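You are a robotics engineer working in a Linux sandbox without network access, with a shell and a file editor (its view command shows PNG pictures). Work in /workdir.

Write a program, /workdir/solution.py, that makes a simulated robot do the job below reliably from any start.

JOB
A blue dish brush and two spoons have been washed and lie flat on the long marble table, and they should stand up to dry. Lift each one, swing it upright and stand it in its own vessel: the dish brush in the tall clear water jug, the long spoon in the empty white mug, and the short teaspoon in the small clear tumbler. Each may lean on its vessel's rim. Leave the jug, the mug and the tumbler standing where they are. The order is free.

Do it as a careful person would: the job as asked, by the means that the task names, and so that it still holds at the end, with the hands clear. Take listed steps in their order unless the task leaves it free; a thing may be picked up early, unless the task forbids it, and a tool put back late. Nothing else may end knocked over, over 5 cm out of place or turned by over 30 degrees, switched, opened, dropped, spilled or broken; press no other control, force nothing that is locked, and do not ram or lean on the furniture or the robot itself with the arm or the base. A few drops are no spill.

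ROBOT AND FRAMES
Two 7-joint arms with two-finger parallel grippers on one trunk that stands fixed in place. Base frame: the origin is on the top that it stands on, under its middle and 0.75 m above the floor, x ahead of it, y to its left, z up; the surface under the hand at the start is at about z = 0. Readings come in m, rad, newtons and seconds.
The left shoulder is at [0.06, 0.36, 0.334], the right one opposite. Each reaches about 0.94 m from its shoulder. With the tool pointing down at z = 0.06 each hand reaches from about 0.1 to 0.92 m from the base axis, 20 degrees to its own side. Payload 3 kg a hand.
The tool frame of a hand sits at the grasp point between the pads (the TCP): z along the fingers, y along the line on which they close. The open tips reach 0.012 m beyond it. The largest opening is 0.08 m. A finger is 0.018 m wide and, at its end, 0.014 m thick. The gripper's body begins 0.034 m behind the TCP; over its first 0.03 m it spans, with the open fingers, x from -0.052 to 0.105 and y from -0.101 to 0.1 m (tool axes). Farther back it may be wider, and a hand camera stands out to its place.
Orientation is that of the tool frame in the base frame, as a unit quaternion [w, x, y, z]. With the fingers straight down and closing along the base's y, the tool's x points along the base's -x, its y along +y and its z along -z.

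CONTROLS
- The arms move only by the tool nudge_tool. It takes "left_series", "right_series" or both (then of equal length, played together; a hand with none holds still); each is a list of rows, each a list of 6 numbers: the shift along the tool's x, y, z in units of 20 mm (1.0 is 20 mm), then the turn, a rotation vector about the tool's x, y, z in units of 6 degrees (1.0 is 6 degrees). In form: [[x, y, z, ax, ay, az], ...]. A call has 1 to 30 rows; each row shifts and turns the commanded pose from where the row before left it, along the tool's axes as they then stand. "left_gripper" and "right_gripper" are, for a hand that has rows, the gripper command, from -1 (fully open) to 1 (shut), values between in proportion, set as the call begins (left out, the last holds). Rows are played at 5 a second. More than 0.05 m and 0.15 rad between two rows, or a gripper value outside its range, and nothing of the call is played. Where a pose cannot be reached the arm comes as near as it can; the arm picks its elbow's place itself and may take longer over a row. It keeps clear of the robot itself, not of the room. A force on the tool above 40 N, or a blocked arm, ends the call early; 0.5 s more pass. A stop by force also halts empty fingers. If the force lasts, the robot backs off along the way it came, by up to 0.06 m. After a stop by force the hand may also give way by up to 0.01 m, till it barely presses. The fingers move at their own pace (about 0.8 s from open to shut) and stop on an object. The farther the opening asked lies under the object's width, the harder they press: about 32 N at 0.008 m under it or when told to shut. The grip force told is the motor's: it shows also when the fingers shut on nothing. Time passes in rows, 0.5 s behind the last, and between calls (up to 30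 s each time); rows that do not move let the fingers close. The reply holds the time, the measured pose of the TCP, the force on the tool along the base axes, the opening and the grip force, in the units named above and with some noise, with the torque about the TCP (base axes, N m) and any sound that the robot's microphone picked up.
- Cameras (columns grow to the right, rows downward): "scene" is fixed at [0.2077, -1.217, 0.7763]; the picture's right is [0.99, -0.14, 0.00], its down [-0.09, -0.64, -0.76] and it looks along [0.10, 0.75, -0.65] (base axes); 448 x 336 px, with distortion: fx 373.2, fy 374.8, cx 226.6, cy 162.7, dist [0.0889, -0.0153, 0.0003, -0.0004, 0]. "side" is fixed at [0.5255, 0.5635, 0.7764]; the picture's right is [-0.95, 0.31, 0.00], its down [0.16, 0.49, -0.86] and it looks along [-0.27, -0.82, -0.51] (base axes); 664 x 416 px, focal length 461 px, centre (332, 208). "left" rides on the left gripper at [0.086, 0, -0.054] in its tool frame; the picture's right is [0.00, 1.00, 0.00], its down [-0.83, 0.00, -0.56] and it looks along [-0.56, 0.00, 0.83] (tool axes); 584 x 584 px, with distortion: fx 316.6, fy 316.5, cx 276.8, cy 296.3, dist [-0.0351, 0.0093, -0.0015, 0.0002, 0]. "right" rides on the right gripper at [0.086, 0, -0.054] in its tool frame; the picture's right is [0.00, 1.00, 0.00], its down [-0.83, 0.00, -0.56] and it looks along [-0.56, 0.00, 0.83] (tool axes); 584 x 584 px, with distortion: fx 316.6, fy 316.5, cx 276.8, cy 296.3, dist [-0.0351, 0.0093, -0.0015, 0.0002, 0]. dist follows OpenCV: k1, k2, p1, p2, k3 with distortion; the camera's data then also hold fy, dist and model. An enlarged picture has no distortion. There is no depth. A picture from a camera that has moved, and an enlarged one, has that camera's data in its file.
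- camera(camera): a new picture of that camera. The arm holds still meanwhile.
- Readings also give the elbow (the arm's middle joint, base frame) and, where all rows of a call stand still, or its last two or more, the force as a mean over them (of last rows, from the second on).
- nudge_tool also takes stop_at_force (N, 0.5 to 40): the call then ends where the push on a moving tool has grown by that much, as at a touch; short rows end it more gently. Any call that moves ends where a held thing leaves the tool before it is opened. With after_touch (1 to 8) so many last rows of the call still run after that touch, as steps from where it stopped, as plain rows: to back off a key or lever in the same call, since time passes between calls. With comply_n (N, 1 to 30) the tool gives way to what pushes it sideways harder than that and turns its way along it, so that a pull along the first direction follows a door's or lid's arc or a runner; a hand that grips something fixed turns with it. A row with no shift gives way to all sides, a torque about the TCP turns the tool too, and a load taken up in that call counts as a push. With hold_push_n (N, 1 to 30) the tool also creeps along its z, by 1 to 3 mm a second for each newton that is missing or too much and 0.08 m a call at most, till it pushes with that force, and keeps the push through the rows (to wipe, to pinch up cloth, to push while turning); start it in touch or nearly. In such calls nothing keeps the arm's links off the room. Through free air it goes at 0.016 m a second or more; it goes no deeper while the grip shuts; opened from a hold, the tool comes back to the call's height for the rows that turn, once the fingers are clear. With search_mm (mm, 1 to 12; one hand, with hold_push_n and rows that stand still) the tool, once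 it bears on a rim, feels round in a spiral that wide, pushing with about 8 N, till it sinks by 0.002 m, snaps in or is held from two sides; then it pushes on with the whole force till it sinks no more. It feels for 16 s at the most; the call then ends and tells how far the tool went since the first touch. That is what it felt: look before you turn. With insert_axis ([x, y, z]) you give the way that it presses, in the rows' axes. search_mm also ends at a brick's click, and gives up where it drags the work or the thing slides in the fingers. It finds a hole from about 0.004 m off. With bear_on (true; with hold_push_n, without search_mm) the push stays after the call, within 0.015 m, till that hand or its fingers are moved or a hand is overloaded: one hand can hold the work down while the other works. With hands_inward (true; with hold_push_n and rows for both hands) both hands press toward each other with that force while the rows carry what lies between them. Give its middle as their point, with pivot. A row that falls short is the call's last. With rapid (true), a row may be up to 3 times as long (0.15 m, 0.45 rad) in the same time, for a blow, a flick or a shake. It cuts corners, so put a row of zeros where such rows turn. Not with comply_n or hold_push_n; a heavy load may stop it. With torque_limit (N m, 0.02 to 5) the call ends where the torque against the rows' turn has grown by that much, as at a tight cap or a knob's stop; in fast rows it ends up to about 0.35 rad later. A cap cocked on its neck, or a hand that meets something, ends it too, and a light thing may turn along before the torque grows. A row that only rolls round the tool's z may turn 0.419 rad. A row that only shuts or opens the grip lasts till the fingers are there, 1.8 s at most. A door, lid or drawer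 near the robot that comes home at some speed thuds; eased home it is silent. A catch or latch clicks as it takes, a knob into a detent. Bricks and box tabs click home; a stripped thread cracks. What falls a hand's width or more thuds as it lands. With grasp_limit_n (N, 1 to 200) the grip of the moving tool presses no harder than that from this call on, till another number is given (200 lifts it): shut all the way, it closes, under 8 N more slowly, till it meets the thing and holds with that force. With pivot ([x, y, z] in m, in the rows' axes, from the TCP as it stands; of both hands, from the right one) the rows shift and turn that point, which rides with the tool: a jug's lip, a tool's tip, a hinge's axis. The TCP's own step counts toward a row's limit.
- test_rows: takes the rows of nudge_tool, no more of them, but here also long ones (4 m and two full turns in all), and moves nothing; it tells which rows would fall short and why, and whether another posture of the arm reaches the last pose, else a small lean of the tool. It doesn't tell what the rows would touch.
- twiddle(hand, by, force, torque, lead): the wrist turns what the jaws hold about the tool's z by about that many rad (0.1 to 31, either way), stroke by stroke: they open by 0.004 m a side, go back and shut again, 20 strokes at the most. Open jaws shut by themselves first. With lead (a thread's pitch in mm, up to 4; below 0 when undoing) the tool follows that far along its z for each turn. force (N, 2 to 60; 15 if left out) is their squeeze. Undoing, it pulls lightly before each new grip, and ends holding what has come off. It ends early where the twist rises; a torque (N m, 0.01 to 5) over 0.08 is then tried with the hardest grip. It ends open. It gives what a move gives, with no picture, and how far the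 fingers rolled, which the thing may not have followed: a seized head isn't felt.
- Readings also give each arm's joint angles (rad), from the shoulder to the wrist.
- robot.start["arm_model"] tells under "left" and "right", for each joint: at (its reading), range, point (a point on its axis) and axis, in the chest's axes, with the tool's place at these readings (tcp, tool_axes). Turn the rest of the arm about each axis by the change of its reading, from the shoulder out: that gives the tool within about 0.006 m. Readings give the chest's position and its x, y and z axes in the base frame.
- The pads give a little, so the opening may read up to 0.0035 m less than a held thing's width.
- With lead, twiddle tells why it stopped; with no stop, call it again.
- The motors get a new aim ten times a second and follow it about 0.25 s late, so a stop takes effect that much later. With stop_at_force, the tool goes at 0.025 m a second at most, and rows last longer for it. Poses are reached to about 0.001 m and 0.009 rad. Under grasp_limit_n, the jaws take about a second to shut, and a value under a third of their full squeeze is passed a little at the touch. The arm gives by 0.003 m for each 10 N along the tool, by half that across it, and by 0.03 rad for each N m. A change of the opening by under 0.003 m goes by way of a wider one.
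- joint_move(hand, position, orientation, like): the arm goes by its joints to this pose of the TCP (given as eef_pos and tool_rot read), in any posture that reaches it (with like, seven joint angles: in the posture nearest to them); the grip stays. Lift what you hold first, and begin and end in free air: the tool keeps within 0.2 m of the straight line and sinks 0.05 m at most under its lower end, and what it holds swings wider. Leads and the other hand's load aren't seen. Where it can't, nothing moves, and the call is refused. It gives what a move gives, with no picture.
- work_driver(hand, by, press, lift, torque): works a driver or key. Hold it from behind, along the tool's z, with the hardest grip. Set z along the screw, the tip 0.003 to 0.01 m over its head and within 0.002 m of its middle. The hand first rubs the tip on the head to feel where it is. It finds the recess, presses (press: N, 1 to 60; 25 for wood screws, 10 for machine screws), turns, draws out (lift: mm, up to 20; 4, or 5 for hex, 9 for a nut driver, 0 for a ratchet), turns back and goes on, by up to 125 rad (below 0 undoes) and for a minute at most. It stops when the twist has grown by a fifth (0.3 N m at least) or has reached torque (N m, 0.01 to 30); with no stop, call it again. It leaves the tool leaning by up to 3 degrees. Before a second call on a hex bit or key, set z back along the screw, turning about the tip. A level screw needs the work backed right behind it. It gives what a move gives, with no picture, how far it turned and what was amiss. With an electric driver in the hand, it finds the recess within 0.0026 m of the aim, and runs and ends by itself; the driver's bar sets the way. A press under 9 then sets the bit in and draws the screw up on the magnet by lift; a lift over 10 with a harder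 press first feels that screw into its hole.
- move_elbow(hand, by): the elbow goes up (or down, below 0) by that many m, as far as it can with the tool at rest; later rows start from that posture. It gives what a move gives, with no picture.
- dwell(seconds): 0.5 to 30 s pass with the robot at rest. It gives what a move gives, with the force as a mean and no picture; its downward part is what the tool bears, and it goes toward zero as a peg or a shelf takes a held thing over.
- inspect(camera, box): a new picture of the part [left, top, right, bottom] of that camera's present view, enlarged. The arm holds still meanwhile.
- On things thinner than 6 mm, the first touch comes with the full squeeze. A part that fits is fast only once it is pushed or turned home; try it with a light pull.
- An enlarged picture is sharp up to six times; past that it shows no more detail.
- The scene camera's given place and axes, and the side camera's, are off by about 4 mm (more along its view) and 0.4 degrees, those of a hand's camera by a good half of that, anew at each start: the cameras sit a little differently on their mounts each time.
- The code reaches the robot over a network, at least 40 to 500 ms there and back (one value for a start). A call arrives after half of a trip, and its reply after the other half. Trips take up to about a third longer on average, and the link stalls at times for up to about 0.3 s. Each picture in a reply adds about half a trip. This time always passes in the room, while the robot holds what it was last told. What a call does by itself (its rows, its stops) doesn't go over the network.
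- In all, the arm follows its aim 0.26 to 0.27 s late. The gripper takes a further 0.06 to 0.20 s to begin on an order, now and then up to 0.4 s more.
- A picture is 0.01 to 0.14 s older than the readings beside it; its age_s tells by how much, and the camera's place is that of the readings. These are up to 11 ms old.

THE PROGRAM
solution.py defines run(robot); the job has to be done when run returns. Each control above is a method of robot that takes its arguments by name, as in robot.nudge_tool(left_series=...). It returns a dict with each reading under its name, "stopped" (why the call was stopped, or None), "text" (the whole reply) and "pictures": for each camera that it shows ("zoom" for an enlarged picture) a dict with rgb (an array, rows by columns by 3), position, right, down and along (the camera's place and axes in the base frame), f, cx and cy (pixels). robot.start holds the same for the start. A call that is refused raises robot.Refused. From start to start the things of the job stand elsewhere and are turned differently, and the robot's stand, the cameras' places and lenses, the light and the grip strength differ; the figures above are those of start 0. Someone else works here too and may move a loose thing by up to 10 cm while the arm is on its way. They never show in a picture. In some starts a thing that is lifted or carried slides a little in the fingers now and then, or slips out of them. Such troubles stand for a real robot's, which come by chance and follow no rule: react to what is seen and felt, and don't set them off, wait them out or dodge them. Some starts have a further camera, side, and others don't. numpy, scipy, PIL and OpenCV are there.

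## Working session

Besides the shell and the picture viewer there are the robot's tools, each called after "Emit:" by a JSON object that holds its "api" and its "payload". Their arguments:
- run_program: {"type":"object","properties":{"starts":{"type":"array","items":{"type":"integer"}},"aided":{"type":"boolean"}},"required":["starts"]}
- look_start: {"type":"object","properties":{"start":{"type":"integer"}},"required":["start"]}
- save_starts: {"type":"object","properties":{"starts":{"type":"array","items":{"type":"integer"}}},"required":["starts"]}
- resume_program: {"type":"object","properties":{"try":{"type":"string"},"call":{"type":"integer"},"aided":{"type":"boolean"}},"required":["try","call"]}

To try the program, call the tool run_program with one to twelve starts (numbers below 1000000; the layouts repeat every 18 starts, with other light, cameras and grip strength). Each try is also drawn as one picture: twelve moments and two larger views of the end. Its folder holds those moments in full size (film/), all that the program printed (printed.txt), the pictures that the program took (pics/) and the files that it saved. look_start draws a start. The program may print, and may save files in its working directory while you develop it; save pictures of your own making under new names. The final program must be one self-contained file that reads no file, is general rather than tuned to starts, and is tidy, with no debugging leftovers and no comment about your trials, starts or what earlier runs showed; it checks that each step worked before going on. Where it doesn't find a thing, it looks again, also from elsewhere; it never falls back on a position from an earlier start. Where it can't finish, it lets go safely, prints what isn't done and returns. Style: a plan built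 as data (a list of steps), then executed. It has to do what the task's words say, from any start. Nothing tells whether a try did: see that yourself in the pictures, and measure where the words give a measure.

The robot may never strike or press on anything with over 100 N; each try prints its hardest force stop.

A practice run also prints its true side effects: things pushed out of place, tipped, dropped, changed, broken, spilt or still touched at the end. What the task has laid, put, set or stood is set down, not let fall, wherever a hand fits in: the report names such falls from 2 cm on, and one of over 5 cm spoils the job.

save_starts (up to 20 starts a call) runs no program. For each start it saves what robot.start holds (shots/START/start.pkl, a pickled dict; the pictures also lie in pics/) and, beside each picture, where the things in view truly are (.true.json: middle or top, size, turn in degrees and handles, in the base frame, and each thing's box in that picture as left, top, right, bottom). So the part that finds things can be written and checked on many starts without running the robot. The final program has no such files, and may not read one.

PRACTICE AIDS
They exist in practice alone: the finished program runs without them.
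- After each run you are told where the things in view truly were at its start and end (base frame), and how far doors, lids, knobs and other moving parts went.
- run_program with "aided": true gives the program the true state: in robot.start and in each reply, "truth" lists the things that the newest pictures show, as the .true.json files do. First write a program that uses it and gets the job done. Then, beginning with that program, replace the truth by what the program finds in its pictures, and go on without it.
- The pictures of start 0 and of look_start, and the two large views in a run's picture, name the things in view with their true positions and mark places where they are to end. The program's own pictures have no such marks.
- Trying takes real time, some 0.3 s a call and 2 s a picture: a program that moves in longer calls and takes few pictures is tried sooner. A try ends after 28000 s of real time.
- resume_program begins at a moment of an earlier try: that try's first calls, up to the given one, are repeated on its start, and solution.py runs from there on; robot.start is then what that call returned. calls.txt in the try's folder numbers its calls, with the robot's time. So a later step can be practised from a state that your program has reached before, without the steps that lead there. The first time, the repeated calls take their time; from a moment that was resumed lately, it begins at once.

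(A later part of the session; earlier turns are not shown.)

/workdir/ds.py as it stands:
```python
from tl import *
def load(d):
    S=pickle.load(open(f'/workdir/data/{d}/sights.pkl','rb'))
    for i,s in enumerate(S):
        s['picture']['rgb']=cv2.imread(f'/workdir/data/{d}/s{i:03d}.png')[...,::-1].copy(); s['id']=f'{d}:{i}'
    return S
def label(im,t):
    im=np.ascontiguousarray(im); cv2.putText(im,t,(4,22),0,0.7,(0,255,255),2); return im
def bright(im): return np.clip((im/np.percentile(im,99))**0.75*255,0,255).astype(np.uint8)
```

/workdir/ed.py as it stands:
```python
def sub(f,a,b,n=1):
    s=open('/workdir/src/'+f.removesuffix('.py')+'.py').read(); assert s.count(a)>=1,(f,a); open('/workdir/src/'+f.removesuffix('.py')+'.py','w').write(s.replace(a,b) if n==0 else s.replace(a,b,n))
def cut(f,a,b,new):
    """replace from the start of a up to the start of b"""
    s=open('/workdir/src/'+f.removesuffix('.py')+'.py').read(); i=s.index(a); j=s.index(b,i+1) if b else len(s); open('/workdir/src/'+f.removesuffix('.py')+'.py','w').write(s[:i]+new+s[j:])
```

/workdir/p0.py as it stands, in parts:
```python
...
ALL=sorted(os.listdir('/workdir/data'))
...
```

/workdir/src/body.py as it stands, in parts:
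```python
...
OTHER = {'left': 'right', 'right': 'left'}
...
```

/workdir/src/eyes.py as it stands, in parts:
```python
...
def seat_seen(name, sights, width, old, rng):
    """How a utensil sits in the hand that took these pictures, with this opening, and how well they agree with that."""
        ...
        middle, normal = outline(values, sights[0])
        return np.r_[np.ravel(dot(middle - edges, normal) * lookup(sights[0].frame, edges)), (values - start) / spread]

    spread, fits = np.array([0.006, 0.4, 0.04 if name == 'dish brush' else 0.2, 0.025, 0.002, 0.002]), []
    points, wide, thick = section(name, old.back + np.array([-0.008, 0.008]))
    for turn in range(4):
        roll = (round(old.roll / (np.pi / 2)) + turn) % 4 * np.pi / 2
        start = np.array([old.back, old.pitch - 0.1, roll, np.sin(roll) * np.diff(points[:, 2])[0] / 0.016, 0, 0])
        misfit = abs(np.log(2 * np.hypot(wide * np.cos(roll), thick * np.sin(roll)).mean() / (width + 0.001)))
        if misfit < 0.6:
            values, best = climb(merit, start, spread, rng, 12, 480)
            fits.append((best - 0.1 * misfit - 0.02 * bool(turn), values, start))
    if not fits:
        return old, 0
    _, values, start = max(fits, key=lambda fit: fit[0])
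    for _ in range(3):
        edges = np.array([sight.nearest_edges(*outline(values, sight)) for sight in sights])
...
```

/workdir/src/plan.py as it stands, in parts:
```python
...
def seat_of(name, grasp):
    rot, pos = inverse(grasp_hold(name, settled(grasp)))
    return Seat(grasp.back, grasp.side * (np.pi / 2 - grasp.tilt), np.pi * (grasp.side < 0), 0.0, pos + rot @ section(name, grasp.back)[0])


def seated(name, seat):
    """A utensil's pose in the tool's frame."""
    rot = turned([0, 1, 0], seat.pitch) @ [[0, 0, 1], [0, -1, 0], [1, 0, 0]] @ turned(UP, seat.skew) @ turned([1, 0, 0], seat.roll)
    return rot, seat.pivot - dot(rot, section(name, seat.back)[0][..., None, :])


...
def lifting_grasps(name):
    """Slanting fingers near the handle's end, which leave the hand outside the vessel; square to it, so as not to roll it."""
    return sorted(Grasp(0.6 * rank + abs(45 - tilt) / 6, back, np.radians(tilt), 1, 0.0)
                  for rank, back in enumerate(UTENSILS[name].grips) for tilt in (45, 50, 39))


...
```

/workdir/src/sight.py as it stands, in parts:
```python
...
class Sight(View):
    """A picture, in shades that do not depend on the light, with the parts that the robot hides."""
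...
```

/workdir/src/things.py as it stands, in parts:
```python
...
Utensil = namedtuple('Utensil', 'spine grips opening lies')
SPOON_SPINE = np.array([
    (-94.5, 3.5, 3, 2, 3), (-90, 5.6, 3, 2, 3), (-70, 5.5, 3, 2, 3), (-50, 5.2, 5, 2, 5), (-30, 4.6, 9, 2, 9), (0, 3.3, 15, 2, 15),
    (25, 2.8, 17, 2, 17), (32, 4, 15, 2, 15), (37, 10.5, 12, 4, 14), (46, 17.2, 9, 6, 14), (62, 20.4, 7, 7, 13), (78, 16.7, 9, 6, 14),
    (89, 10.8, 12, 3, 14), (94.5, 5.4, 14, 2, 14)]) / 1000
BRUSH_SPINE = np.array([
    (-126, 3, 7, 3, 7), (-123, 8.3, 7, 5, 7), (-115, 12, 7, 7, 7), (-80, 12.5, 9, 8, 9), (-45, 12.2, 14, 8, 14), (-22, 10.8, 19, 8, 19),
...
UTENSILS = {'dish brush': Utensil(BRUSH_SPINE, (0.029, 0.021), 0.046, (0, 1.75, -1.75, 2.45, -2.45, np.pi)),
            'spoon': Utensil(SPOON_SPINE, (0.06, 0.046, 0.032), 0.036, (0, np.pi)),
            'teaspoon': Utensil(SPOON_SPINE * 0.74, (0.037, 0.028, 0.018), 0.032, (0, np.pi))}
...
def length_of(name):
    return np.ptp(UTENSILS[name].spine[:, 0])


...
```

View /tmp/a.png

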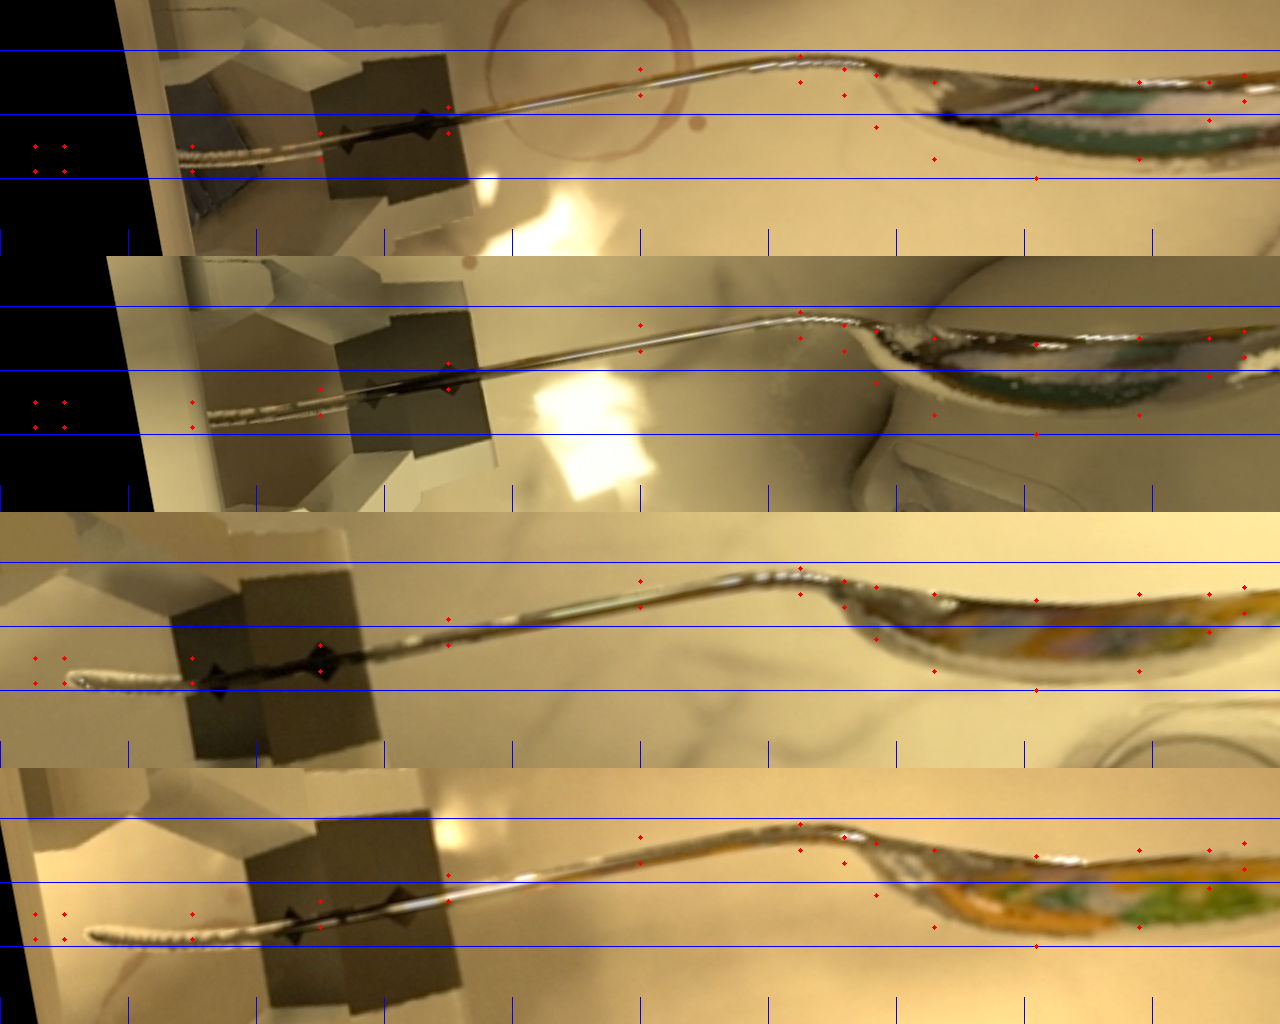

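```bash
cd /workdir && export OMP_NUM_THREADS=1 && cat > p35.py <<'E'
from p0 import *
# seat fits on all held-spoon pictures; error of the tip along the utensil's own axes via truth
res=[]
for d in [d for d in ALL if d[:3]>='028'][int(sys.argv[1])::2]:
    S=pickle.load(open(f'data/{d}/sights.pkl','rb')); prev=None
    for i,s in enumerate(S):
        if s['camera'] not in OTHER or s['task'] in(None,'dish brush') or not({'lift','bring'}&set(s['why'][:3])) or 'take' in s['why'][:3] or 'go_and_look' in s['why']: continue
        name=s['task']; w=s['state'][s['camera']+'_grip_width']; t=s['truth'][name]
        if not 0.0005<w<0.013 or t['centre'][2]<0.06: continue
        if w>0.003 and sys.argv[2]=='r': continue
        s['picture']['rgb']=cv2.imread(f'data/{d}/s{i:03d}.png')[...,::-1].copy(); v=Sight(s['picture'],s['camera'],s['state'])
        R,p=v.hand; c=R.T@(t['centre']-p); L=length_of(name); back=min(UTENSILS[name].grips,key=lambda b:abs(L/2-b-np.linalg.norm(c))); 
        if abs(np.degrees(np.arctan2(c[0],c[2]))-45)>35: continue
        seat,q=seat_seen(name,[v],w,seat_of(name,lifting_grasps(name)[0]._replace(back=back)),rng); P=seated(name,seat)
        a=P[0][:,0]; e=(P[1]+P[0]@[0,0,.009*L/.189]-c); 
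        res.append((d[4:]+':%d'%i,name,w,q,*(1000*np.array([e@a,e[1],e@np.cross(a,[0,1,0])])),np.degrees(seat.roll)))
pickle.dump(res,open('/tmp/r%s.pkl'%sys.argv[1],'wb'))
E
cat > p35b.py <<'E'
import pickle,numpy as np
np.set_printoptions(precision=1,suppress=True,linewidth=200)
R=sum((pickle.load(open('/tmp/r%d.pkl'%k,'rb')) for k in(0,1)),[])
for n in('teaspoon','spoon'):
  for rolled in(0,1):
    A=np.array([r[3:] for r in R if r[1]==n and (r[2]<0.003)==rolled])
    if len(A): print(n,rolled,len(A),'q %.2f min %.2f'%(A[:,0].mean(),A[:,0].min()),'mean',A[:,1:4].mean(0),'sd',A[:,1:4].std(0))
print(' | '.join('%s %.2f %s'%(r[0],r[3],np.round(r[4:])) for r in R if r[2]<0.003))
E
run(){ python3 p35.py 0 $1 & python3 p35.py 1 $1; wait; python3 p35b.py; }; run a
python3 - <<'E'
from ed import *
cut('things','SPOON_SPINE = ','BRUSH_SPINE','''SPOON_SPINE = np.array([
    (-94.5, 3.5, 2, 1, 2), (-90, 5.6, 2, 1, 2), (-70, 5.5, 2, 1, 2), (-50, 5.2, 4.3, 1, 4.3), (-30, 4.6, 7.9, 1, 7.9), (0, 3.3, 13.3, 1, 13.3),
    (25, 2.8, 16.8, 1, 16.8), (32, 4, 16, 1.5, 16), (37, 10.5, 12.3, 4, 15), (46, 17.2, 8.8, 6, 14), (62, 20.4, 7, 7, 13), (78, 16.7, 8.5, 5.7, 14),
    (89, 10.8, 12, 3, 14), (94.5, 5.4, 14.5, 1, 14.5)]) / 1000
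''')
sub('eyes','/ (width + 0.001)))','/ (width + 0.0012)))')
E
run a
```

```text
teaspoon 0 61 q 0.96 min 0.62 mean [2.1 0.  0.7] sd [1.8 0.7 2.8]
teaspoon 1 5 q 0.91 min 0.78 mean [3.4 0.7 4.4] sd [3.1 2.1 3.3]
spoon 0 57 q 0.91 min 0.46 mean [1.9 0.  0.6] sd [2.7 0.7 1.6]
spoon 1 15 q 0.50 min 0.00 mean [ 4.7  0.2 -2.2] sd [4.6 3.9 8.3]
46:43 0.61 [ 12.  -1.   5. 272.] | 54:16 0.93 [ 2. -1.  2. 90.] | 54:17 0.86 [ 5. -2.  6. 88.] | 115:49 0.68 [  7.   1.   3. 270.] | 115:50 0.29 [ 13.  -0.  12. 273.] | 45:21 0.94 [ -1.   2.   3. 270.] | 45:22 0.78 [  8.   4.  10. 275.] | 113:25 1.03 [  4.   1.   1. 270.] | 111:20 0.68 [ 5. -1.  1. 89.] | 111:21 0.52 [  3.   8. -20. 266.] | 111:52 0.50 [ 6. -2.  3. 87.] | 111:53 0.53 [ 4. -2.  2. 91.] | 111:56 0.53 [10. -1.  1. 85.] | 125:42 0.00 [ -3.   4. -11.   0.] | 125:43 0.00 [ -3.   4. -12.   0.] | 125:49 0.92 [  4.   1.  -1. 272.] | 125:50 0.62 [ -0. -11. -16.  93.] | 125:51 0.32 [  6.   1.   1. 271.] | 125:53 0.68 [  6.   1.   2. 272.] | 125:54 0.54 [  1.   1.  -2. 271.]
teaspoon 0 61 q 0.96 min 0.63 mean [2.2 0.  1.1] sd [2.  0.7 3. ]
teaspoon 1 5 q 0.00 min 0.00 mean [-1.9 -0.3  4.5] sd [1.  2.2 0.6]
spoon 0 57 q 0.91 min 0.45 mean [ 1.2 -0.   0.6] sd [2.4 0.8 2.1]
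spoon 1 15 q 0.70 min 0.41 mean [ 2.9 -0.4  2.8] sd [3.9 0.8 3.7]
46:43 0.70 [  8.  -2.   4. 281.] | 54:16 0.00 [-1.  2.  4.  0.] | 54:17 0.00 [-2.  2.  4.  0.] | 115:49 0.86 [  3.   0.   5. 273.] | 115:50 0.51 [ 11.  -1.  12. 273.] | 45:21 0.00 [-2. -2.  4.  0.] | 45:22 0.00 [-1. -1.  5.  0.] | 113:25 0.00 [-4. -3.  5.  0.] | 111:20 0.92 [ 3. -0.  5. 88.] | 111:21 0.41 [ 1. -1. -1. 89.] | 111:52 0.75 [ 1. -1.  2. 88.] | 111:53 0.71 [ 2. -2.  2. 87.] | 111:56 0.67 [ 8. -1.  3. 84.] | 125:42 0.69 [-1.  0.  1. 85.] | 125:43 0.61 [-1. -0.  1. 84.] | 125:49 1.00 [ -0.   0.  -1. 272.] | 125:50 0.67 [  9.   1.   7. 276.] | 125:51 0.64 [  1.   0.   2. 271.] | 125:53 0.88 [  4.   1.   3. 273.] | 125:54 0.55 [ -3.  -0.  -3. 271.]
```

```bash
cd /workdir; ls; wc -l src/*.py; cat build.sh
```

```text
an10.py
an11.py
an12.py
an13.py
an14.py
an15.py
an16.py
an17.py
an18.py
an19.py
an20.py
an21.py
an22.py
an23.py
an24.py
an25.py
an26.py
an27.py
an28.py
an29.py
an30.py
an31.py
an32.py
an33.py
an34.py
an4.py
an5.py
an6.py
an7.py
an8.py
an9.py
bound.pkl
bound2.pkl
bound3.pkl
build.sh
data
draw.py
ds.py
e1.py
ed.py
errs.py
fromlog.py
keep.sh
lay.py
mock.py
nt.sh
p0.py
p1.py
p10.py
p11.py
p12.py
p13.py
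p13b.py
p14.py
p15.py
p15b.py
p16.py
p17.py
p17b.py
p18.py
p19.py
p2.py
p20.py
p21.py
p22.py
p22b.py
p23.py
p24.py
p25.py
p26.py
p27.py
p28.py
p29.py
p3.py
p30.py
p31.py
p32.py
p33.py
p34.py
p35.py
p35b.py
p4.py
p5.py
p6.py
p7.py
p8.py
p9.py
pics
rl.py
runs
shots
solution.py
src
src_v1
src_v2
src_v3
src_v4
src_v5
src_v6
start0
tl.py
v1.py
v2.py
v3.py
   196 src/body.py
    33 src/cam.py
    43 src/dev.py
    27 src/exp1.py
    19 src/exp10.py
    13 src/exp11.py
    41 src/exp12.py
    39 src/exp13.py
    16 src/exp2.py
    16 src/exp3.py
    80 src/exp4.py
    18 src/exp5.py
    26 src/exp6.py
    25 src/exp7.py
    46 src/exp8.py
    17 src/exp9.py
    40 src/expb.py
    30 src/expc.py
    51 src/expp.py
    17 src/expu.py
   154 src/eyes.py
    23 src/eyes_truth.py
   613 src/job.py
   102 src/kin.py
    48 src/main.py
   227 src/plan.py
   138 src/rig.py
    27 src/room.py
    59 src/shapes.py
   155 src/sight.py
    84 src/things.py
  2423 total
#!/bin/bash
cd /workdir/src; for f in "$@"; do cat $f.py; done > ../solution.py
```

```bash
cd /workdir; cat src/job.py
```

```text
# ---------------------------------------------------------------- the job
FOLDED = np.array([0, -0.7, 0, 2.25, 0, 1.55, 0])
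EMPTY, ON_EDGE = 0.0006, 0.0032  # openings under which the fingers hold nothing, or a spoon by its thin side
BRINK = 0.13  # nothing is lifted nearer to the table's edge than this
Pick = namedtuple('Pick', 'cost arm grasp way')
Goal = namedtuple('Goal', 'cost spot skims')
Shift = namedtuple('Shift', 'cost pick way spot skims')


class Scene:
    """What is known of the things, and the ways that it leaves the arms."""

    def __init__(self, rig):
        self.rig, self.table, self.clutter = rig, None, []
        self.spots, self.stood, self.failed = {}, set(), {arm: [] for arm in OTHER}
        self.arms, self.parks, self.arm, self.held, self.eyes = [], {}, None, None, []

    def solids(self, without):
        """All that is in the way. A vessel that is yet to be found may be anywhere."""
        found = [solid for name, spot in self.spots.items() if name not in without for solid in solids_of(name, spot)]
        anywhere = [block(self.table.place([0.18, 0]), vessel.top + 0.03, 0, Table.HALF - [0.18, 0]) for name, vessel in VESSELS.items() if name not in self.spots]
        return found + anywhere + self.clutter + [stood_solid(name, self.spots[HOMES[name]].centre) for name in sorted(self.stood)]

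    def find(self, name, sights, without, last=None):
        """The best match of a thing on the open table, or close to where it last was."""
        taken = self.clutter + [block(spot.centre, 1, VESSELS[other].outer) if other in VESSELS else solids_of(other, spot)[0]
                                for other, spot in self.spots.items() if other != name and other not in without]

        def free(points):
            return np.min([block_distance(points, solid) for solid in taken] + [self.table.inset(points) + 0.04], 0) > 0.004

        bounds = self.table.place(np.array([-Table.HALF, [Table.HALF[0], Table.OPEN]])) if last is None else last.centre + [[-0.03], [0.03]]
        return find(name, sights, bounds.min(0)[:2], bounds.max(0)[:2], free, self.rig.rng, last)

    def space(self, arm, without=(), width=None, load=None):
        other = self.rig.q(OTHER[arm]) if arm == self.arm else self.parks[OTHER[arm]]
        return Space(arm, self.rig.q(arm), other, self.table, self.solids(without), width or self.rig.width(arm), load, self.failed[arm])

    def choose_parks(self):
        """Ranks the arms by their nearness to the work, and finds each a posture out of the way."""
        work = self.table.place([0, -0.25])
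        self.arms = sorted(OTHER, key=lambda arm: np.linalg.norm(SHOULDER * MIRROR[arm] - work))
        for self.arm in self.arms:
            q = FOLDED + np.outer(np.linspace(-2.6, 2.6, 27), np.eye(7)[0])
            places = ball_places(self.arm, q, BALLS[BALLS[:, 0] >= 2])[..., :2]
            away = np.min([np.linalg.norm(places - point[:2], axis=-1) for point in (work, 0 * UP)], (0, 2)) - 0.02 * np.abs(q[:, 0]) + 1
            self.parks[self.arm] = q[np.argmax(np.where(self.space(self.arm).gap(q, TRAVEL) > 0, away, 0))]

    def picks(self, arm, name, grasps, height, most):
        """Ways for an arm to come down on a utensil with one of these grasps, best first."""
        space = self.space(arm, [name], UTENSILS[name].opening)
        options = descents(space, name, self.spots[name], grasps, height)
        return [Pick(way.cost, arm, options[way.index][2], way) for way in clear_ways(space, options, CLOSE, most=most)]

    def inset(self, name, spot):
        return self.table.inset(spot.centre + np.outer([-0.35, 0.35], length_of(name) * heading(spot.yaw))).min()

    def lifting_pick(self, able, name):
        picks = (pick for arm, grasps in able.items() for pick in self.picks(arm, name, grasps, lift_height(name), 18))
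        return next((pick for pick in picks if pick.cost < 10), None)

    def placing(self, arm, name, seat, reached=None):
        """The best way for an arm to stand a utensil in its vessel, with its stance, or None; on from a pose of it that the hand has reached."""
        vessel, centre, space = VESSELS[HOMES[name]], self.spots[HOMES[name]].centre, self.space(arm, [name], UTENSILS[name].opening)
        options = [(placing_path(seat_hold(name, seat), vessel, stance, centre), cost, stance) for stance, cost in stances(name, vessel, centre, self.table.bounds)]
        if reached is None:
            ways = clear_ways(space, options, CLOSE)
        else:
            aim = self.rig.aim[arm]
            options = [([aim, *path[1:]], cost + 30 * apart(aim, path[reached]), stance) for path, cost, stance in options if apart(aim, path[reached]) < 0.04]
            ways = clear_ways(space, options, CLOSE / 2, space.q)
        return (ways[0], options[ways[0].index][2]) if ways else None

    def able_grips(self, name):
        """The arms and the places on its handle by which a utensil can be stood in its vessel."""
        return ((arm, back) for arm in self.arms for back in UTENSILS[name].grips
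                if self.placing(arm, name, seat_of(name, lifting_grasps(name)[0]._replace(back=back))))

    def able_grasps(self, name):
        grips = list(self.able_grips(name))
        return {arm: [grasp for grasp in lifting_grasps(name) if (arm, grasp.back) in grips] for arm, _ in grips}

    def bars(self, name):
        """Whether this utensil, once it stands, would leave no way to the vessel of another."""
        others = [other for other in HOMES if other != name and other not in self.stood and any(self.able_grips(other))]
        self.stood.add(name)
        barred = not all(any(self.able_grips(other)) for other in others)
        self.stood.remove(name)
        return barred

    def clearance(self, name, moves, turns):
        """For moves of a lying utensil: its gap to all else along the way, and the room for a hand over it at the end."""
        here, share, along = self.spots[name], np.linspace(0, 1, 13)[:, None, None], sections(name, 7)[0][:, :1]
        points = (here.centre + share * moves)[:, :, None] + along * heading(here.yaw + share[..., 0] * turns)[:, :, None]
        clear = np.min([block_distance(points, solid) for solid in self.solids([name, self.held])] + [self.table.inset(points) + 0.01]
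                       + [rod_distance(points, *MAST[3][:2]) - MAST[3][2]], (0, 3))
        return clear, np.min([rod_distance(points[-1] + 0.09 * UP, a, b) - radius for a, b, radius in FEET + MAST[2:]], (0, 2))

    def free_spots(self, able, name):
        """Clear spots round a utensil; those where one of these arms could lift it are the cheapest."""
        here = self.spots[name]
        moves = np.vstack([0 * UP] + [ring(far, 12 if far < 0.15 else 20) for far in (0.04, 0.08, 0.12, 0.17, 0.23, 0.31)])
        moves, turns = np.repeat(moves, 15, 0), np.tile(np.radians(np.arange(-175, 176, 25)), len(moves))
        clear, room = self.clearance(name, moves, turns)
        usable = np.flatnonzero((clear[-1] > 0.03) & (room > -0.01))
        costs = 8 * np.linalg.norm(moves, axis=1) + 0.7 * np.abs(turns) + 40 * np.clip(0.06 - np.minimum(clear[-1], room + 0.02), 0, 0.1)
        skims = clear.min(0) >= np.minimum(clear[0] - 0.002, 0.028)
        goals = [Goal(costs[i] + 3 * (not skims[i]), here._replace(centre=here.centre + moves[i], yaw=here.yaw + turns[i]), skims[i]) for i in usable]
        costs = np.array([goal.cost for goal in goals])
        totals = np.full(len(goals), np.inf)
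        for arm, grasps in able.items():
            paths = [plumb_path(name, grasps[0], goal.spot, lift_height(name)) for goal in goals]
            for way in clear_ways(self.space(arm, [name], UTENSILS[name].opening), list(zip(paths, costs + 2 * self.arms.index(arm))), 0.012, most=80):
                totals[way.index] = min(totals[way.index], way.cost)
        brink = np.array([np.interp(self.inset(name, goal.spot), [0, BRINK, BRINK + 0.01, BRINK + 0.06], [16, 6, 1, 0]) for goal in goals])
        places = np.c_[8 * moves, 0.7 * heading(turns)][usable]
        onward = (2 * cross_distance(places, places) + totals - costs + brink).min(1, initial=20)
        totals = np.where(np.isfinite(totals), totals, 25 + 0.5 * costs + onward) + brink
        return [goals[i]._replace(cost=totals[i]) for i in np.argsort(totals)[:150]]

    def layings(self, arm, name, grasp, goals, height):
        """Ways for an arm that holds a utensil in this grasp to lay it at one of these goals."""
        options = [(plumb_path(name, grasp, goal.spot, height), goal.cost) for goal in goals]
        return clear_ways(self.space(arm, [name], UTENSILS[name].opening), options, CLOSE, most=1)

    def shifting(self, able, name):
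        """A pick anywhere on a utensil, and a way to take it to a better spot: skimming the table if it can be."""
        picks = [pick._replace(cost=pick.cost + 2 * rank) for rank, arm in enumerate(self.arms)
                 for pick in self.picks(arm, name, shifting_grasps(name), HOVER, 120)]
        kinds = {}
        for pick in sorted(picks, key=lambda pick: pick.cost):
            kinds.setdefault((pick.arm, *np.round(pick.way.first / 1.2), round(pick.grasp.tilt * 2), round(pick.grasp.back / 0.04)), pick)
        goals = [goal for goal in self.free_spots(able, name) if apart(lying(goal.spot), lying(self.spots[name])) > 0.008]
        near, options = [goal for goal in goals if goal.skims], []
        for pick in list(kinds.values())[:25] if goals else []:
            if any(shift.cost < pick.cost + goals[0].cost + 1 for shift in options):
                break
            skims = [(skim_path(pick.way.poses[-1], grasp_hold(name, settled(pick.grasp)), goal.spot), goal.cost) for goal in near]
            ways = clear_ways(self.space(pick.arm, [name], UTENSILS[name].opening), skims, CLOSE, pick.way.last, 1)
            options += [Shift(pick.cost + way.cost, pick, way, near[way.index].spot, True) for way in ways]
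            if 0.38 < pick.grasp.back / length_of(name) < 0.5 and abs(pick.grasp.skew) < 0.3:
                ways = self.layings(pick.arm, name, pick.grasp, goals, 1.5 * HOVER)
                options += [Shift(pick.cost + way.cost + 6, pick, way, goals[way.index].spot, False) for way in ways]
        return min(options, key=lambda shift: shift.cost, default=None)

    def pulls(self, name):
        """Straight moves that take a utensil into the open without touching other things, with their costs."""
        moves = np.vstack([ring(far, 16) for far in (0.08, 0.12, 0.16)])
        clear, room = self.clearance(name, moves, np.zeros(len(moves)))
        costs = 40 * (np.clip(0.08 - clear[-1], 0, 1) + np.clip(0.1 - room, 0, 1)) + 10 * np.linalg.norm(moves, axis=1)
        return [(moves[i], costs[i]) for i in np.argsort(costs) if clear[:, i].min() > min(clear[0, i] - 0.003, 0.022) and room[i] > -0.01]

    def dragging(self, name):
        """An arm and a way for it to draw a utensil into the open with one fingertip, or None."""
        options, pulls = [], self.pulls(name)[:6]
        for arm in self.arms:
            space = self.space(arm, [name], WIDE_OPEN)
            drags = [(drag_path(pose, move), cost) for pose in pressings(space, name, self.spots[name], self.rig.rng) for move, cost in pulls]
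            options += [(way, arm) for way in clear_ways(space, drags, CLOSE)]
        return min(options, key=lambda option: option[0].cost, default=None)

    def seen_from(self, q, cells, reach):
        """How well the working hand's camera sees each cell of the table in each posture."""
        axes, origins = link_frames(self.arm, q)
        eye = origins[:, 7] + axes[:, 7] @ CAMERA_PLACE
        ray = cells - eye[:, None]
        local, far = ray @ (axes[:, 7] @ CAMERA_AXES), np.linalg.norm(ray, axis=-1)
        across, down = local[..., 0] / np.maximum(local[..., 2], 1e-3), local[..., 1] / np.maximum(local[..., 2], 1e-3)
        inside = (np.abs(across) < 0.78) & (down > -0.8) & (down < 0.2) & ((np.abs(across) > 0.2) | (self.held is None))
        arms = [np.c_[ball_places(OTHER[self.arm], self.rig.q(OTHER[self.arm]), BALLS)[0], BALLS[:, 4]], BASES]
        arms += [np.r_[spot.centre + 0.045 * UP, 0.048] for name, spot in self.spots.items() if name == 'mug']
        own = BALLS[BALLS[:, 0] <= 4]
        for k, places in enumerate(ball_places(self.arm, q, own)):
            balls = np.vstack(arms + [np.c_[places, own[:, 4]]])
            offset = balls[:, :3] - eye[k]
            along = np.clip(unit(ray[k]) @ offset.T, 0, far[k][:, None])
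            inside[k] &= (dot(offset, offset) - 2 * along * (unit(ray[k]) @ offset.T) + along ** 2 > balls[:, 3] ** 2).all(1)
        return inside * well_seen(ray, reach)

    def lookout(self, space, cells, need, reach):
        """The posture from which the hand camera sees most of the cells that need a look."""
        rng, count = self.rig.rng, 500
        target = cells[rng.choice(len(cells), count, p=need / need.sum())]
        eye = target + np.c_[rng.normal(0, 0.09, (count, 2)), rng.uniform(0.42 * reach, 0.5, count)]
        rot, pos = camera_pose(eye, target + np.c_[rng.normal(0, 0.06, (count, 2)), np.zeros(count)], heading(rng.uniform(0, 2 * np.pi, count)))
        q = postures(self.arm, rot, pos, ROLLS).reshape(count, -1, 7)
        effort = np.where(slack(q) > 0.2, np.linalg.norm(q - space.q, axis=-1), np.inf)
        q, effort = q[np.arange(count), effort.argmin(1)], effort.min(1)
        effort += sum(5 * np.exp(-np.linalg.norm(eye - earlier, axis=1) / 0.06) for earlier in self.eyes[-5:])
        keep = np.argsort(effort)[:min(250, np.isfinite(effort).sum())]
        keep = keep[space.gap(q[keep], TRAVEL) > 0]
        if not len(keep):
            raise Setback('there is no place to look from')
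        best = keep[np.argmax((self.seen_from(q[keep], cells, reach) @ need + 0.01) / (1 + 0.12 * effort[keep]))]
        self.eyes.append(eye[best])
        return q[best]


class Job:
    """The steps of the job. Each checks what it did, and raises a Setback if that is not as planned."""

    def __init__(self, robot):
        self.rig = Rig(robot)
        self.scene = Scene(self.rig)
        self.seat = self.pick = self.stance = None
        self.retreat, self.doubted, self.done = [], {*UTENSILS, *VESSELS}, set()
        self.put_off, self.rolled = Counter(), Counter()

    # ------------------------------------------------------------ moving
    @property
    def arm(self):
        return self.scene.arm

    @property
    def held(self):
        return self.scene.held

    def space(self):
        return self.scene.space(self.arm, [self.held], load=load_of(self.held, self.seat) if self.held else None)

    def use(self, arm):
        """Makes this the working arm, with the other one folded away."""
        self.scene.arm = OTHER[arm]
        if np.abs(self.rig.q(self.arm) - self.scene.parks[self.arm]).max() > 0.2:
            self.travel(self.scene.parks[self.arm])
        self.scene.arm = arm

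    def travel(self, q):
        self.rig.travel(self.space(), q, self.check)
< truncated lines 230-328 >
...able', scene.table.centre, [np.r_[scene.table.local(b[:3]), b[4:7]] for b in scene.clutter[:-1]])
        for name in [*VESSELS, *UTENSILS]:
            self.locate(name, sights, 4)

    def locate(self, name, sights, rounds, near=None):
        """Finds a thing in these pictures or in further ones, and makes sure of it from close by; tells whether it did."""
        for turn in range(rounds):
            if turn or not sights:
                sights.append(self.look_further(sights, 0.8 * VESSELS[name].top if name in VESSELS else 0, near))
            guess = self.scene.find(name, sights[-16:], self.doubted)
            note('guess', name, guess.quality, guess.view, error(name, guess.spot))
            if guess.quality > 0.62:
                sights.append(self.look_at(points_of(name, guess.spot)))
                found = self.scene.find(name, sights[-1:], self.doubted, guess.spot)
                note('close', name, found.quality, found.view, error(name, found.spot))
                if found.quality > max(0.55, 1.55 - guess.quality) and found.view > 0.3 and same_spot(name, found.spot, guess.spot, 0.012):
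                    self.scene.spots[name] = found.spot
                    self.doubted.discard(name)
                    if name in VESSELS and not self.held: note('empty', name, standing({v: u for u, v in HOMES.items()}[name], self.look_twice(), found.spot.centre))  # dev
                    return True
        return False

    def look_twice(self):
        """Two pictures from side by side, the left one first. The hand steps to where it has more room."""
        (rot, pos), space, first = self.rig.aim[self.arm], self.space(), self.look()
        places = pos + np.outer([0.018, -0.018], rot[:, 1])
        side = np.argmin([space.crowding(follow(self.arm, space.q[None], rot[None], place[None])) for place in places])
        self.move([(rot, places[side])], 0.01, stop_at_force=5)
        return [first, self.look()][::1 - 2 * side]

    def stands(self, name, places):
        """Whether a utensil is seen to stand out of its vessel, from where the hand is or from so many other places."""
        vessel, spot = HOMES[name], self.scene.spots[HOMES[name]]
        for place in range(places + 1):
            if place:
                self.travel(self.scene.lookout(self.space(), np.vstack([points_of(vessel, spot) + high * UP for high in (0, 0.05)]), np.ones(24), 0.45))
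            share = standing(name, self.look_twice(), spot.centre)
            note('stands', name, share)
            if share > 0.45:
                return True
        return False

    def search(self, name):
        """Looks for a thing anew, first round where it last was. A utensil that got lost over its vessel may stand in it."""
        scene = self.scene
        if name in scene.stood and self.stands(name, 2):
            self.done.add(name)
            del scene.spots[name]
            raise Setback(f'the {name} stands already')
        if not self.locate(name, [], 6, scene.spots[name].centre if name in scene.spots else None):
            raise NoRoom(f'the {name} is not to be found')
        scene.stood.discard(name)

    def recheck(self, name, sight, tolerance):
        """A thing has to be where it was; tells the small move from where it was thought to be."""
        old = new = self.scene.spots[name]
        if name in VESSELS or match(name, [sight], old, self.rig.rng, 1).view > 0.3:
            quality, view, new = self.scene.find(name, [sight], self.doubted, old)
            note('recheck', name, quality, view, error(name, new))
            if quality < 0.38 or view < 0.2 or not same_spot(name, old, new, tolerance):
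                self.doubted.add(name)
                raise Setback(f'the {name} is not where it was')
        self.scene.spots[name] = new if name in UTENSILS else old._replace(centre=new.centre)
        return compose(lying(new), inverse(lying(old)))

    def measure_seat(self, sights):
        seat, quality = seat_seen(self.held, sights, self.rig.width(self.arm), self.seat, self.rig.rng)
        note('seat', self.held, len(sights), quality, np.r_[1000 * seat.back, np.degrees(seat[1:4])].round(), seat_error(self.held, seat, self.rig.pose(self.arm)))
        if quality < 0.35:
            raise Setback(f'the {self.held} is not seen in the hand')
        self.seat = seat

    # ------------------------------------------------------------ handling
    def follow_up(self, way, onward=()):
        self.scene.failed[self.arm].append(way.first)
        self.travel(way.first)
        if not self.rig.reaches(self.arm, [*way.poses, *onward]):
            raise Setback(f'the {self.arm} hand cannot follow its way')

    def approach(self, arm, way, opening, onward=()):
        """Takes the opened hand to the start of a way that it can follow. Till a grip succeeds, the posture counts as a poor one."""
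        self.use(arm)
        self.rig.grip(arm, opening)
        self.follow_up(way, onward)

    def take(self, name, pick, onward=()):
        """Goes down to a lying utensil and grips it."""
        poses = pick.way.poses
        self.approach(pick.arm, pick.way, UTENSILS[name].opening, onward)
        if apart(poses[0], poses[2]) > 0.02:
            self.recheck(name, self.look(), 0.02)
            self.retreat = poses[:1]
            self.move(poses[1:3])
        change = self.recheck(name, self.look(), 0.015)
        poses = [compose(change, pose) for pose in poses]
        self.retreat = poses[-2::-1]
        self.move(poses[2:5], 0.005, stop_at_force=4)
        touch = self.feel_down(poses[-1], 0.003, 0)
        self.doubted.add(name)
        if touch is not None and touch > 0.0025:
            raise Setback(f'the fingers came down on something beside the {name}')
        self.recheck(name, self.look(), 0.012)
        self.rig.grip(self.arm, 0)
        note('width', self.rig.width(self.arm), touch)
        if self.rig.width(self.arm) < EMPTY:
            raise Setback(f'the fingers shut beside the {name}')
        self.scene.failed[self.arm].pop()
        self.doubted.discard(name)
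        self.scene.held, self.seat = name, seat_of(name, pick.grasp)
        self.seat = self.seat._replace(roll=self.seat.roll + self.scene.spots[name].lie)

    def lay(self, way, spot, slope=0.0):
        """Lays the held utensil at a spot; where it slopes, its low end first."""
        name, rest = self.held, way.poses[-1]
        self.travel(way.first)
        reach = length_of(name) - self.seat.back
        arc = [reach * (np.sin(angle) * UP + (1 - np.cos(angle)) * heading(spot.yaw)) for angle in np.linspace(slope, 0, 5)]
        self.rig.slide(self.arm, [shifted(rest, by + 0.002 * UP) for by in [arc[0] + 0.03 * UP, *arc]], 0.005, stop_at_force=8)
        self.scene.spots[name], self.retreat = spot, way.poses[-2::-1]
        self.let_go(UTENSILS[name].opening)

    def drag(self, name, way, arm):
        """Sets a fingertip on a utensil that cannot be gripped where it lies, and draws it out."""
        note('drag', arm, name, way.cost, way.poses[3][1], way.poses[3][0][2], way.poses[-2][1] - way.poses[3][1])
        self.approach(arm, way, WIDE_OPEN)
        change = self.recheck(name, self.look(), 0.015)
        _, near, above, press, _, end, clear = (compose(change, pose) for pose in way.poses)
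        self.retreat = [near, clear]
        self.move([near, above], 0.01)
        touch = self.feel_down(press, 0.004, 0.015)
        note('touch', touch)
        self.doubted.add(name)
        if touch is None:
            raise Setback(f'the fingertip did not come down on the {name}')
        self.retreat = None
        self.move([shifted(pose, (touch - 0.001) * UP) for pose in (press, end)], 0.005, stop_at_force=15)
        self.retreat = [clear]
        self.back_off()

    def shift(self, name, shift):
        """Grips a utensil and lays it at a better spot."""
        note('shift', shift.pick.arm, name, shift.pick.grasp, 'skim' if shift.skims else 'HIGH', shift.spot, shift.cost)
        path = shift.way.poses
        self.take(name, shift.pick, path[1:-3:2] if shift.skims else [])
        if shift.skims:
            self.retreat = None
            self.move([shifted(self.rig.aim[self.arm], SKIM * UP), *path[1:-3]], 0.012)
            self.rig.slide(self.arm, path[-3:-2], 0.002, stop_at_force=3)
            self.scene.spots[name], self.retreat = shift.spot, path[-2:]
            self.let_go(UTENSILS[name].opening)
        else:
            self.back_off()
            self.lay(shift.way, shift.spot)
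        self.recheck(name, self.look(), 0.03)

    def make_room(self, name, vessel):
        """Finds a way to grip a utensil near its handle's end, moving it first to where there is one."""
        for turn in range(6):
            for thing in [thing for thing in (*VESSELS, name) if thing in self.doubted]:
                self.search(thing)
            if not turn and self.put_off[name] < 4 and self.scene.bars(name):
                self.put_off[name] += 1
                raise NoRoom(f'the {name} would stand in the way of another')
            able = self.scene.able_grasps(name)
            if not able:
                raise NoRoom(f'neither hand can get over the {vessel}')
            self.pick = self.scene.lifting_pick(able, name)
            if self.pick and self.scene.inset(name, self.scene.spots[name]) > BRINK:
                return
            shift = self.scene.shifting(able, name)
            if self.pick and not (shift and shift.skims and self.scene.inset(name, shift.spot) > self.scene.inset(name, self.scene.spots[name]) + 0.02):
                return
            if shift and shift.cost > 24 and not self.put_off[name]:
                self.put_off[name] += 1
                raise NoRoom(f'the {name} is better left till there is more room')
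            if shift and shift.pick.cost < 12:
                self.shift(name, shift)
            elif drag := self.scene.dragging(name):
                self.drag(name, *drag)
            else:
                break
        raise NoRoom(f'there is no room to lift the {name}')

    def lift(self, name, vessel):
        """Grips a utensil near its handle's end and raises it."""
        note('lift', self.pick.arm, name, self.pick.grasp, self.pick.cost)
        self.take(name, self.pick)
        if self.rig.width(self.arm) < ON_EDGE and self.rolled[name] < 3:
            self.rolled[name] += 1
            raise Setback(f'the {name} rolled onto its edge')
        self.back_off()
        self.look(at_load=True)

    def path(self, vessel):
        return placing_path(seat_hold(self.held, self.seat), VESSELS[vessel], self.stance, self.scene.spots[vessel].centre)

    def line_up(self, reached):
        """Chooses the stance anew for what was last seen; tells whether the hand can go on from the pose that it has reached."""
        found = self.scene.placing(self.arm, self.held, self.seat, reached)
        if found:
            self.stance = found[1]
        return found and self.rig.reaches(self.arm, found[0].poses[1:])

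    def bring(self, name, vessel):
        """Carries the held utensil to its vessel and swings it upright over the rim, making sure of both."""
        for _ in range(4):
            for thing in sorted(self.doubted & VESSELS.keys()):
                self.search(thing)
            found = self.scene.placing(self.arm, name, self.seat)
            if not found:
                raise Setback(f'there is no room for the hand over the {vessel}')
            note('place', found[0].cost)
            self.scene.failed[self.arm].append(found[0].first)
            self.travel(found[0].first)
            sight = self.look(at_load=True)
            self.recheck(vessel, sight, 0.03)
            if self.line_up(0):
                self.move(self.path(vessel)[1:2])
                self.look(at_load=True, earlier=[sight])
                if self.line_up(1):
                    return
        raise Setback(f'the {name} cannot be brought in line with the {vessel}')

    def lower(self, name, vessel):
        """Lets the held utensil down onto the vessel's floor."""
        _, over, inside, floor, *_ = self.path(vessel)
        self.move([over])
        self.retreat = [over]
        if self.feel_down(inside, 0, 0) is not None:
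            raise Setback(f'the {name} met something at the rim of the {vessel}')
        self.recheck(vessel, self.look(), 0.015)
        touch = self.feel_down(floor, 0.01, 0.015)
        note('floor', touch)
        self.check()
        if touch is None:
            raise Setback(f'the {name} did not meet the floor of the {vessel}')
        self.seat = self.seat._replace(back=self.seat.back - touch - 0.001)

    def release(self, name, vessel):
        """Leans the utensil toward the rim and leaves it there."""
        *_, floor, leaning, half, clear = self.path(vessel)
        self.move([floor])
        self.rig.slide(self.arm, [leaning], 0.005, stop_at_force=3)
        self.retreat = [half, clear]
        self.lose(name)
        self.let_go(UTENSILS[name].opening)
        if not self.stands(name, 0):
            raise Setback(f'the {name} is not seen in the {vessel}')
        del self.scene.spots[name]
        self.done.add(name)

    def put_down(self):
        """Lays the held utensil on a free part of the table."""
        name, (back, pitch, *_) = self.held, self.seat
        side = 1 if pitch > -np.pi / 4 else -1
        grasp = Grasp(0, back, min(np.pi / 2 - side * pitch, np.pi / 4), side, 0.0)
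        goals = self.scene.free_spots(self.scene.able_grasps(name), name)
        ways = self.scene.layings(self.arm, name, grasp, goals, 1.5 * HOVER if balanced(name, back) else lift_height(name))
        if not ways:
            raise Setback(f'there is no room to put the {name} down')
        self.lay(ways[0], goals[ways[0].index].spot, np.pi / 2 - grasp.tilt - side * pitch)
        self.doubted.add(name)

    def recover(self, keep):
        """Gets the hand clear after a setback; what it holds is kept if it is this thing, or else put down."""
        if self.held and self.rig.pose(self.arm)[1][2] > HOVER and (self.retreat is not None):
            self.rig.grip(self.arm, 0)
            self.back_off()
            if self.held != keep or balanced(self.held, self.seat.back):
                self.put_down()
        else:
            if self.held:
                self.doubted.add(self.held)
            self.let_go(max(self.rig.width(self.arm), min(self.rig.width(self.arm) + 0.024, UTENSILS['dish brush'].opening)))

    def finish(self):
        """Folds the working arm away."""
        self.travel(self.scene.parks[self.arm])

    def abandon(self):
        """Lets what is still held down to where it touches, and opens the hand."""
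        self.rig.slide(self.arm, [shifted(self.rig.aim[self.arm], -self.rig.aim[self.arm][1] * UP)], 0.005, stop_at_force=4)
        self.retreat = None
        self.let_go(UTENSILS[self.held].opening)
```

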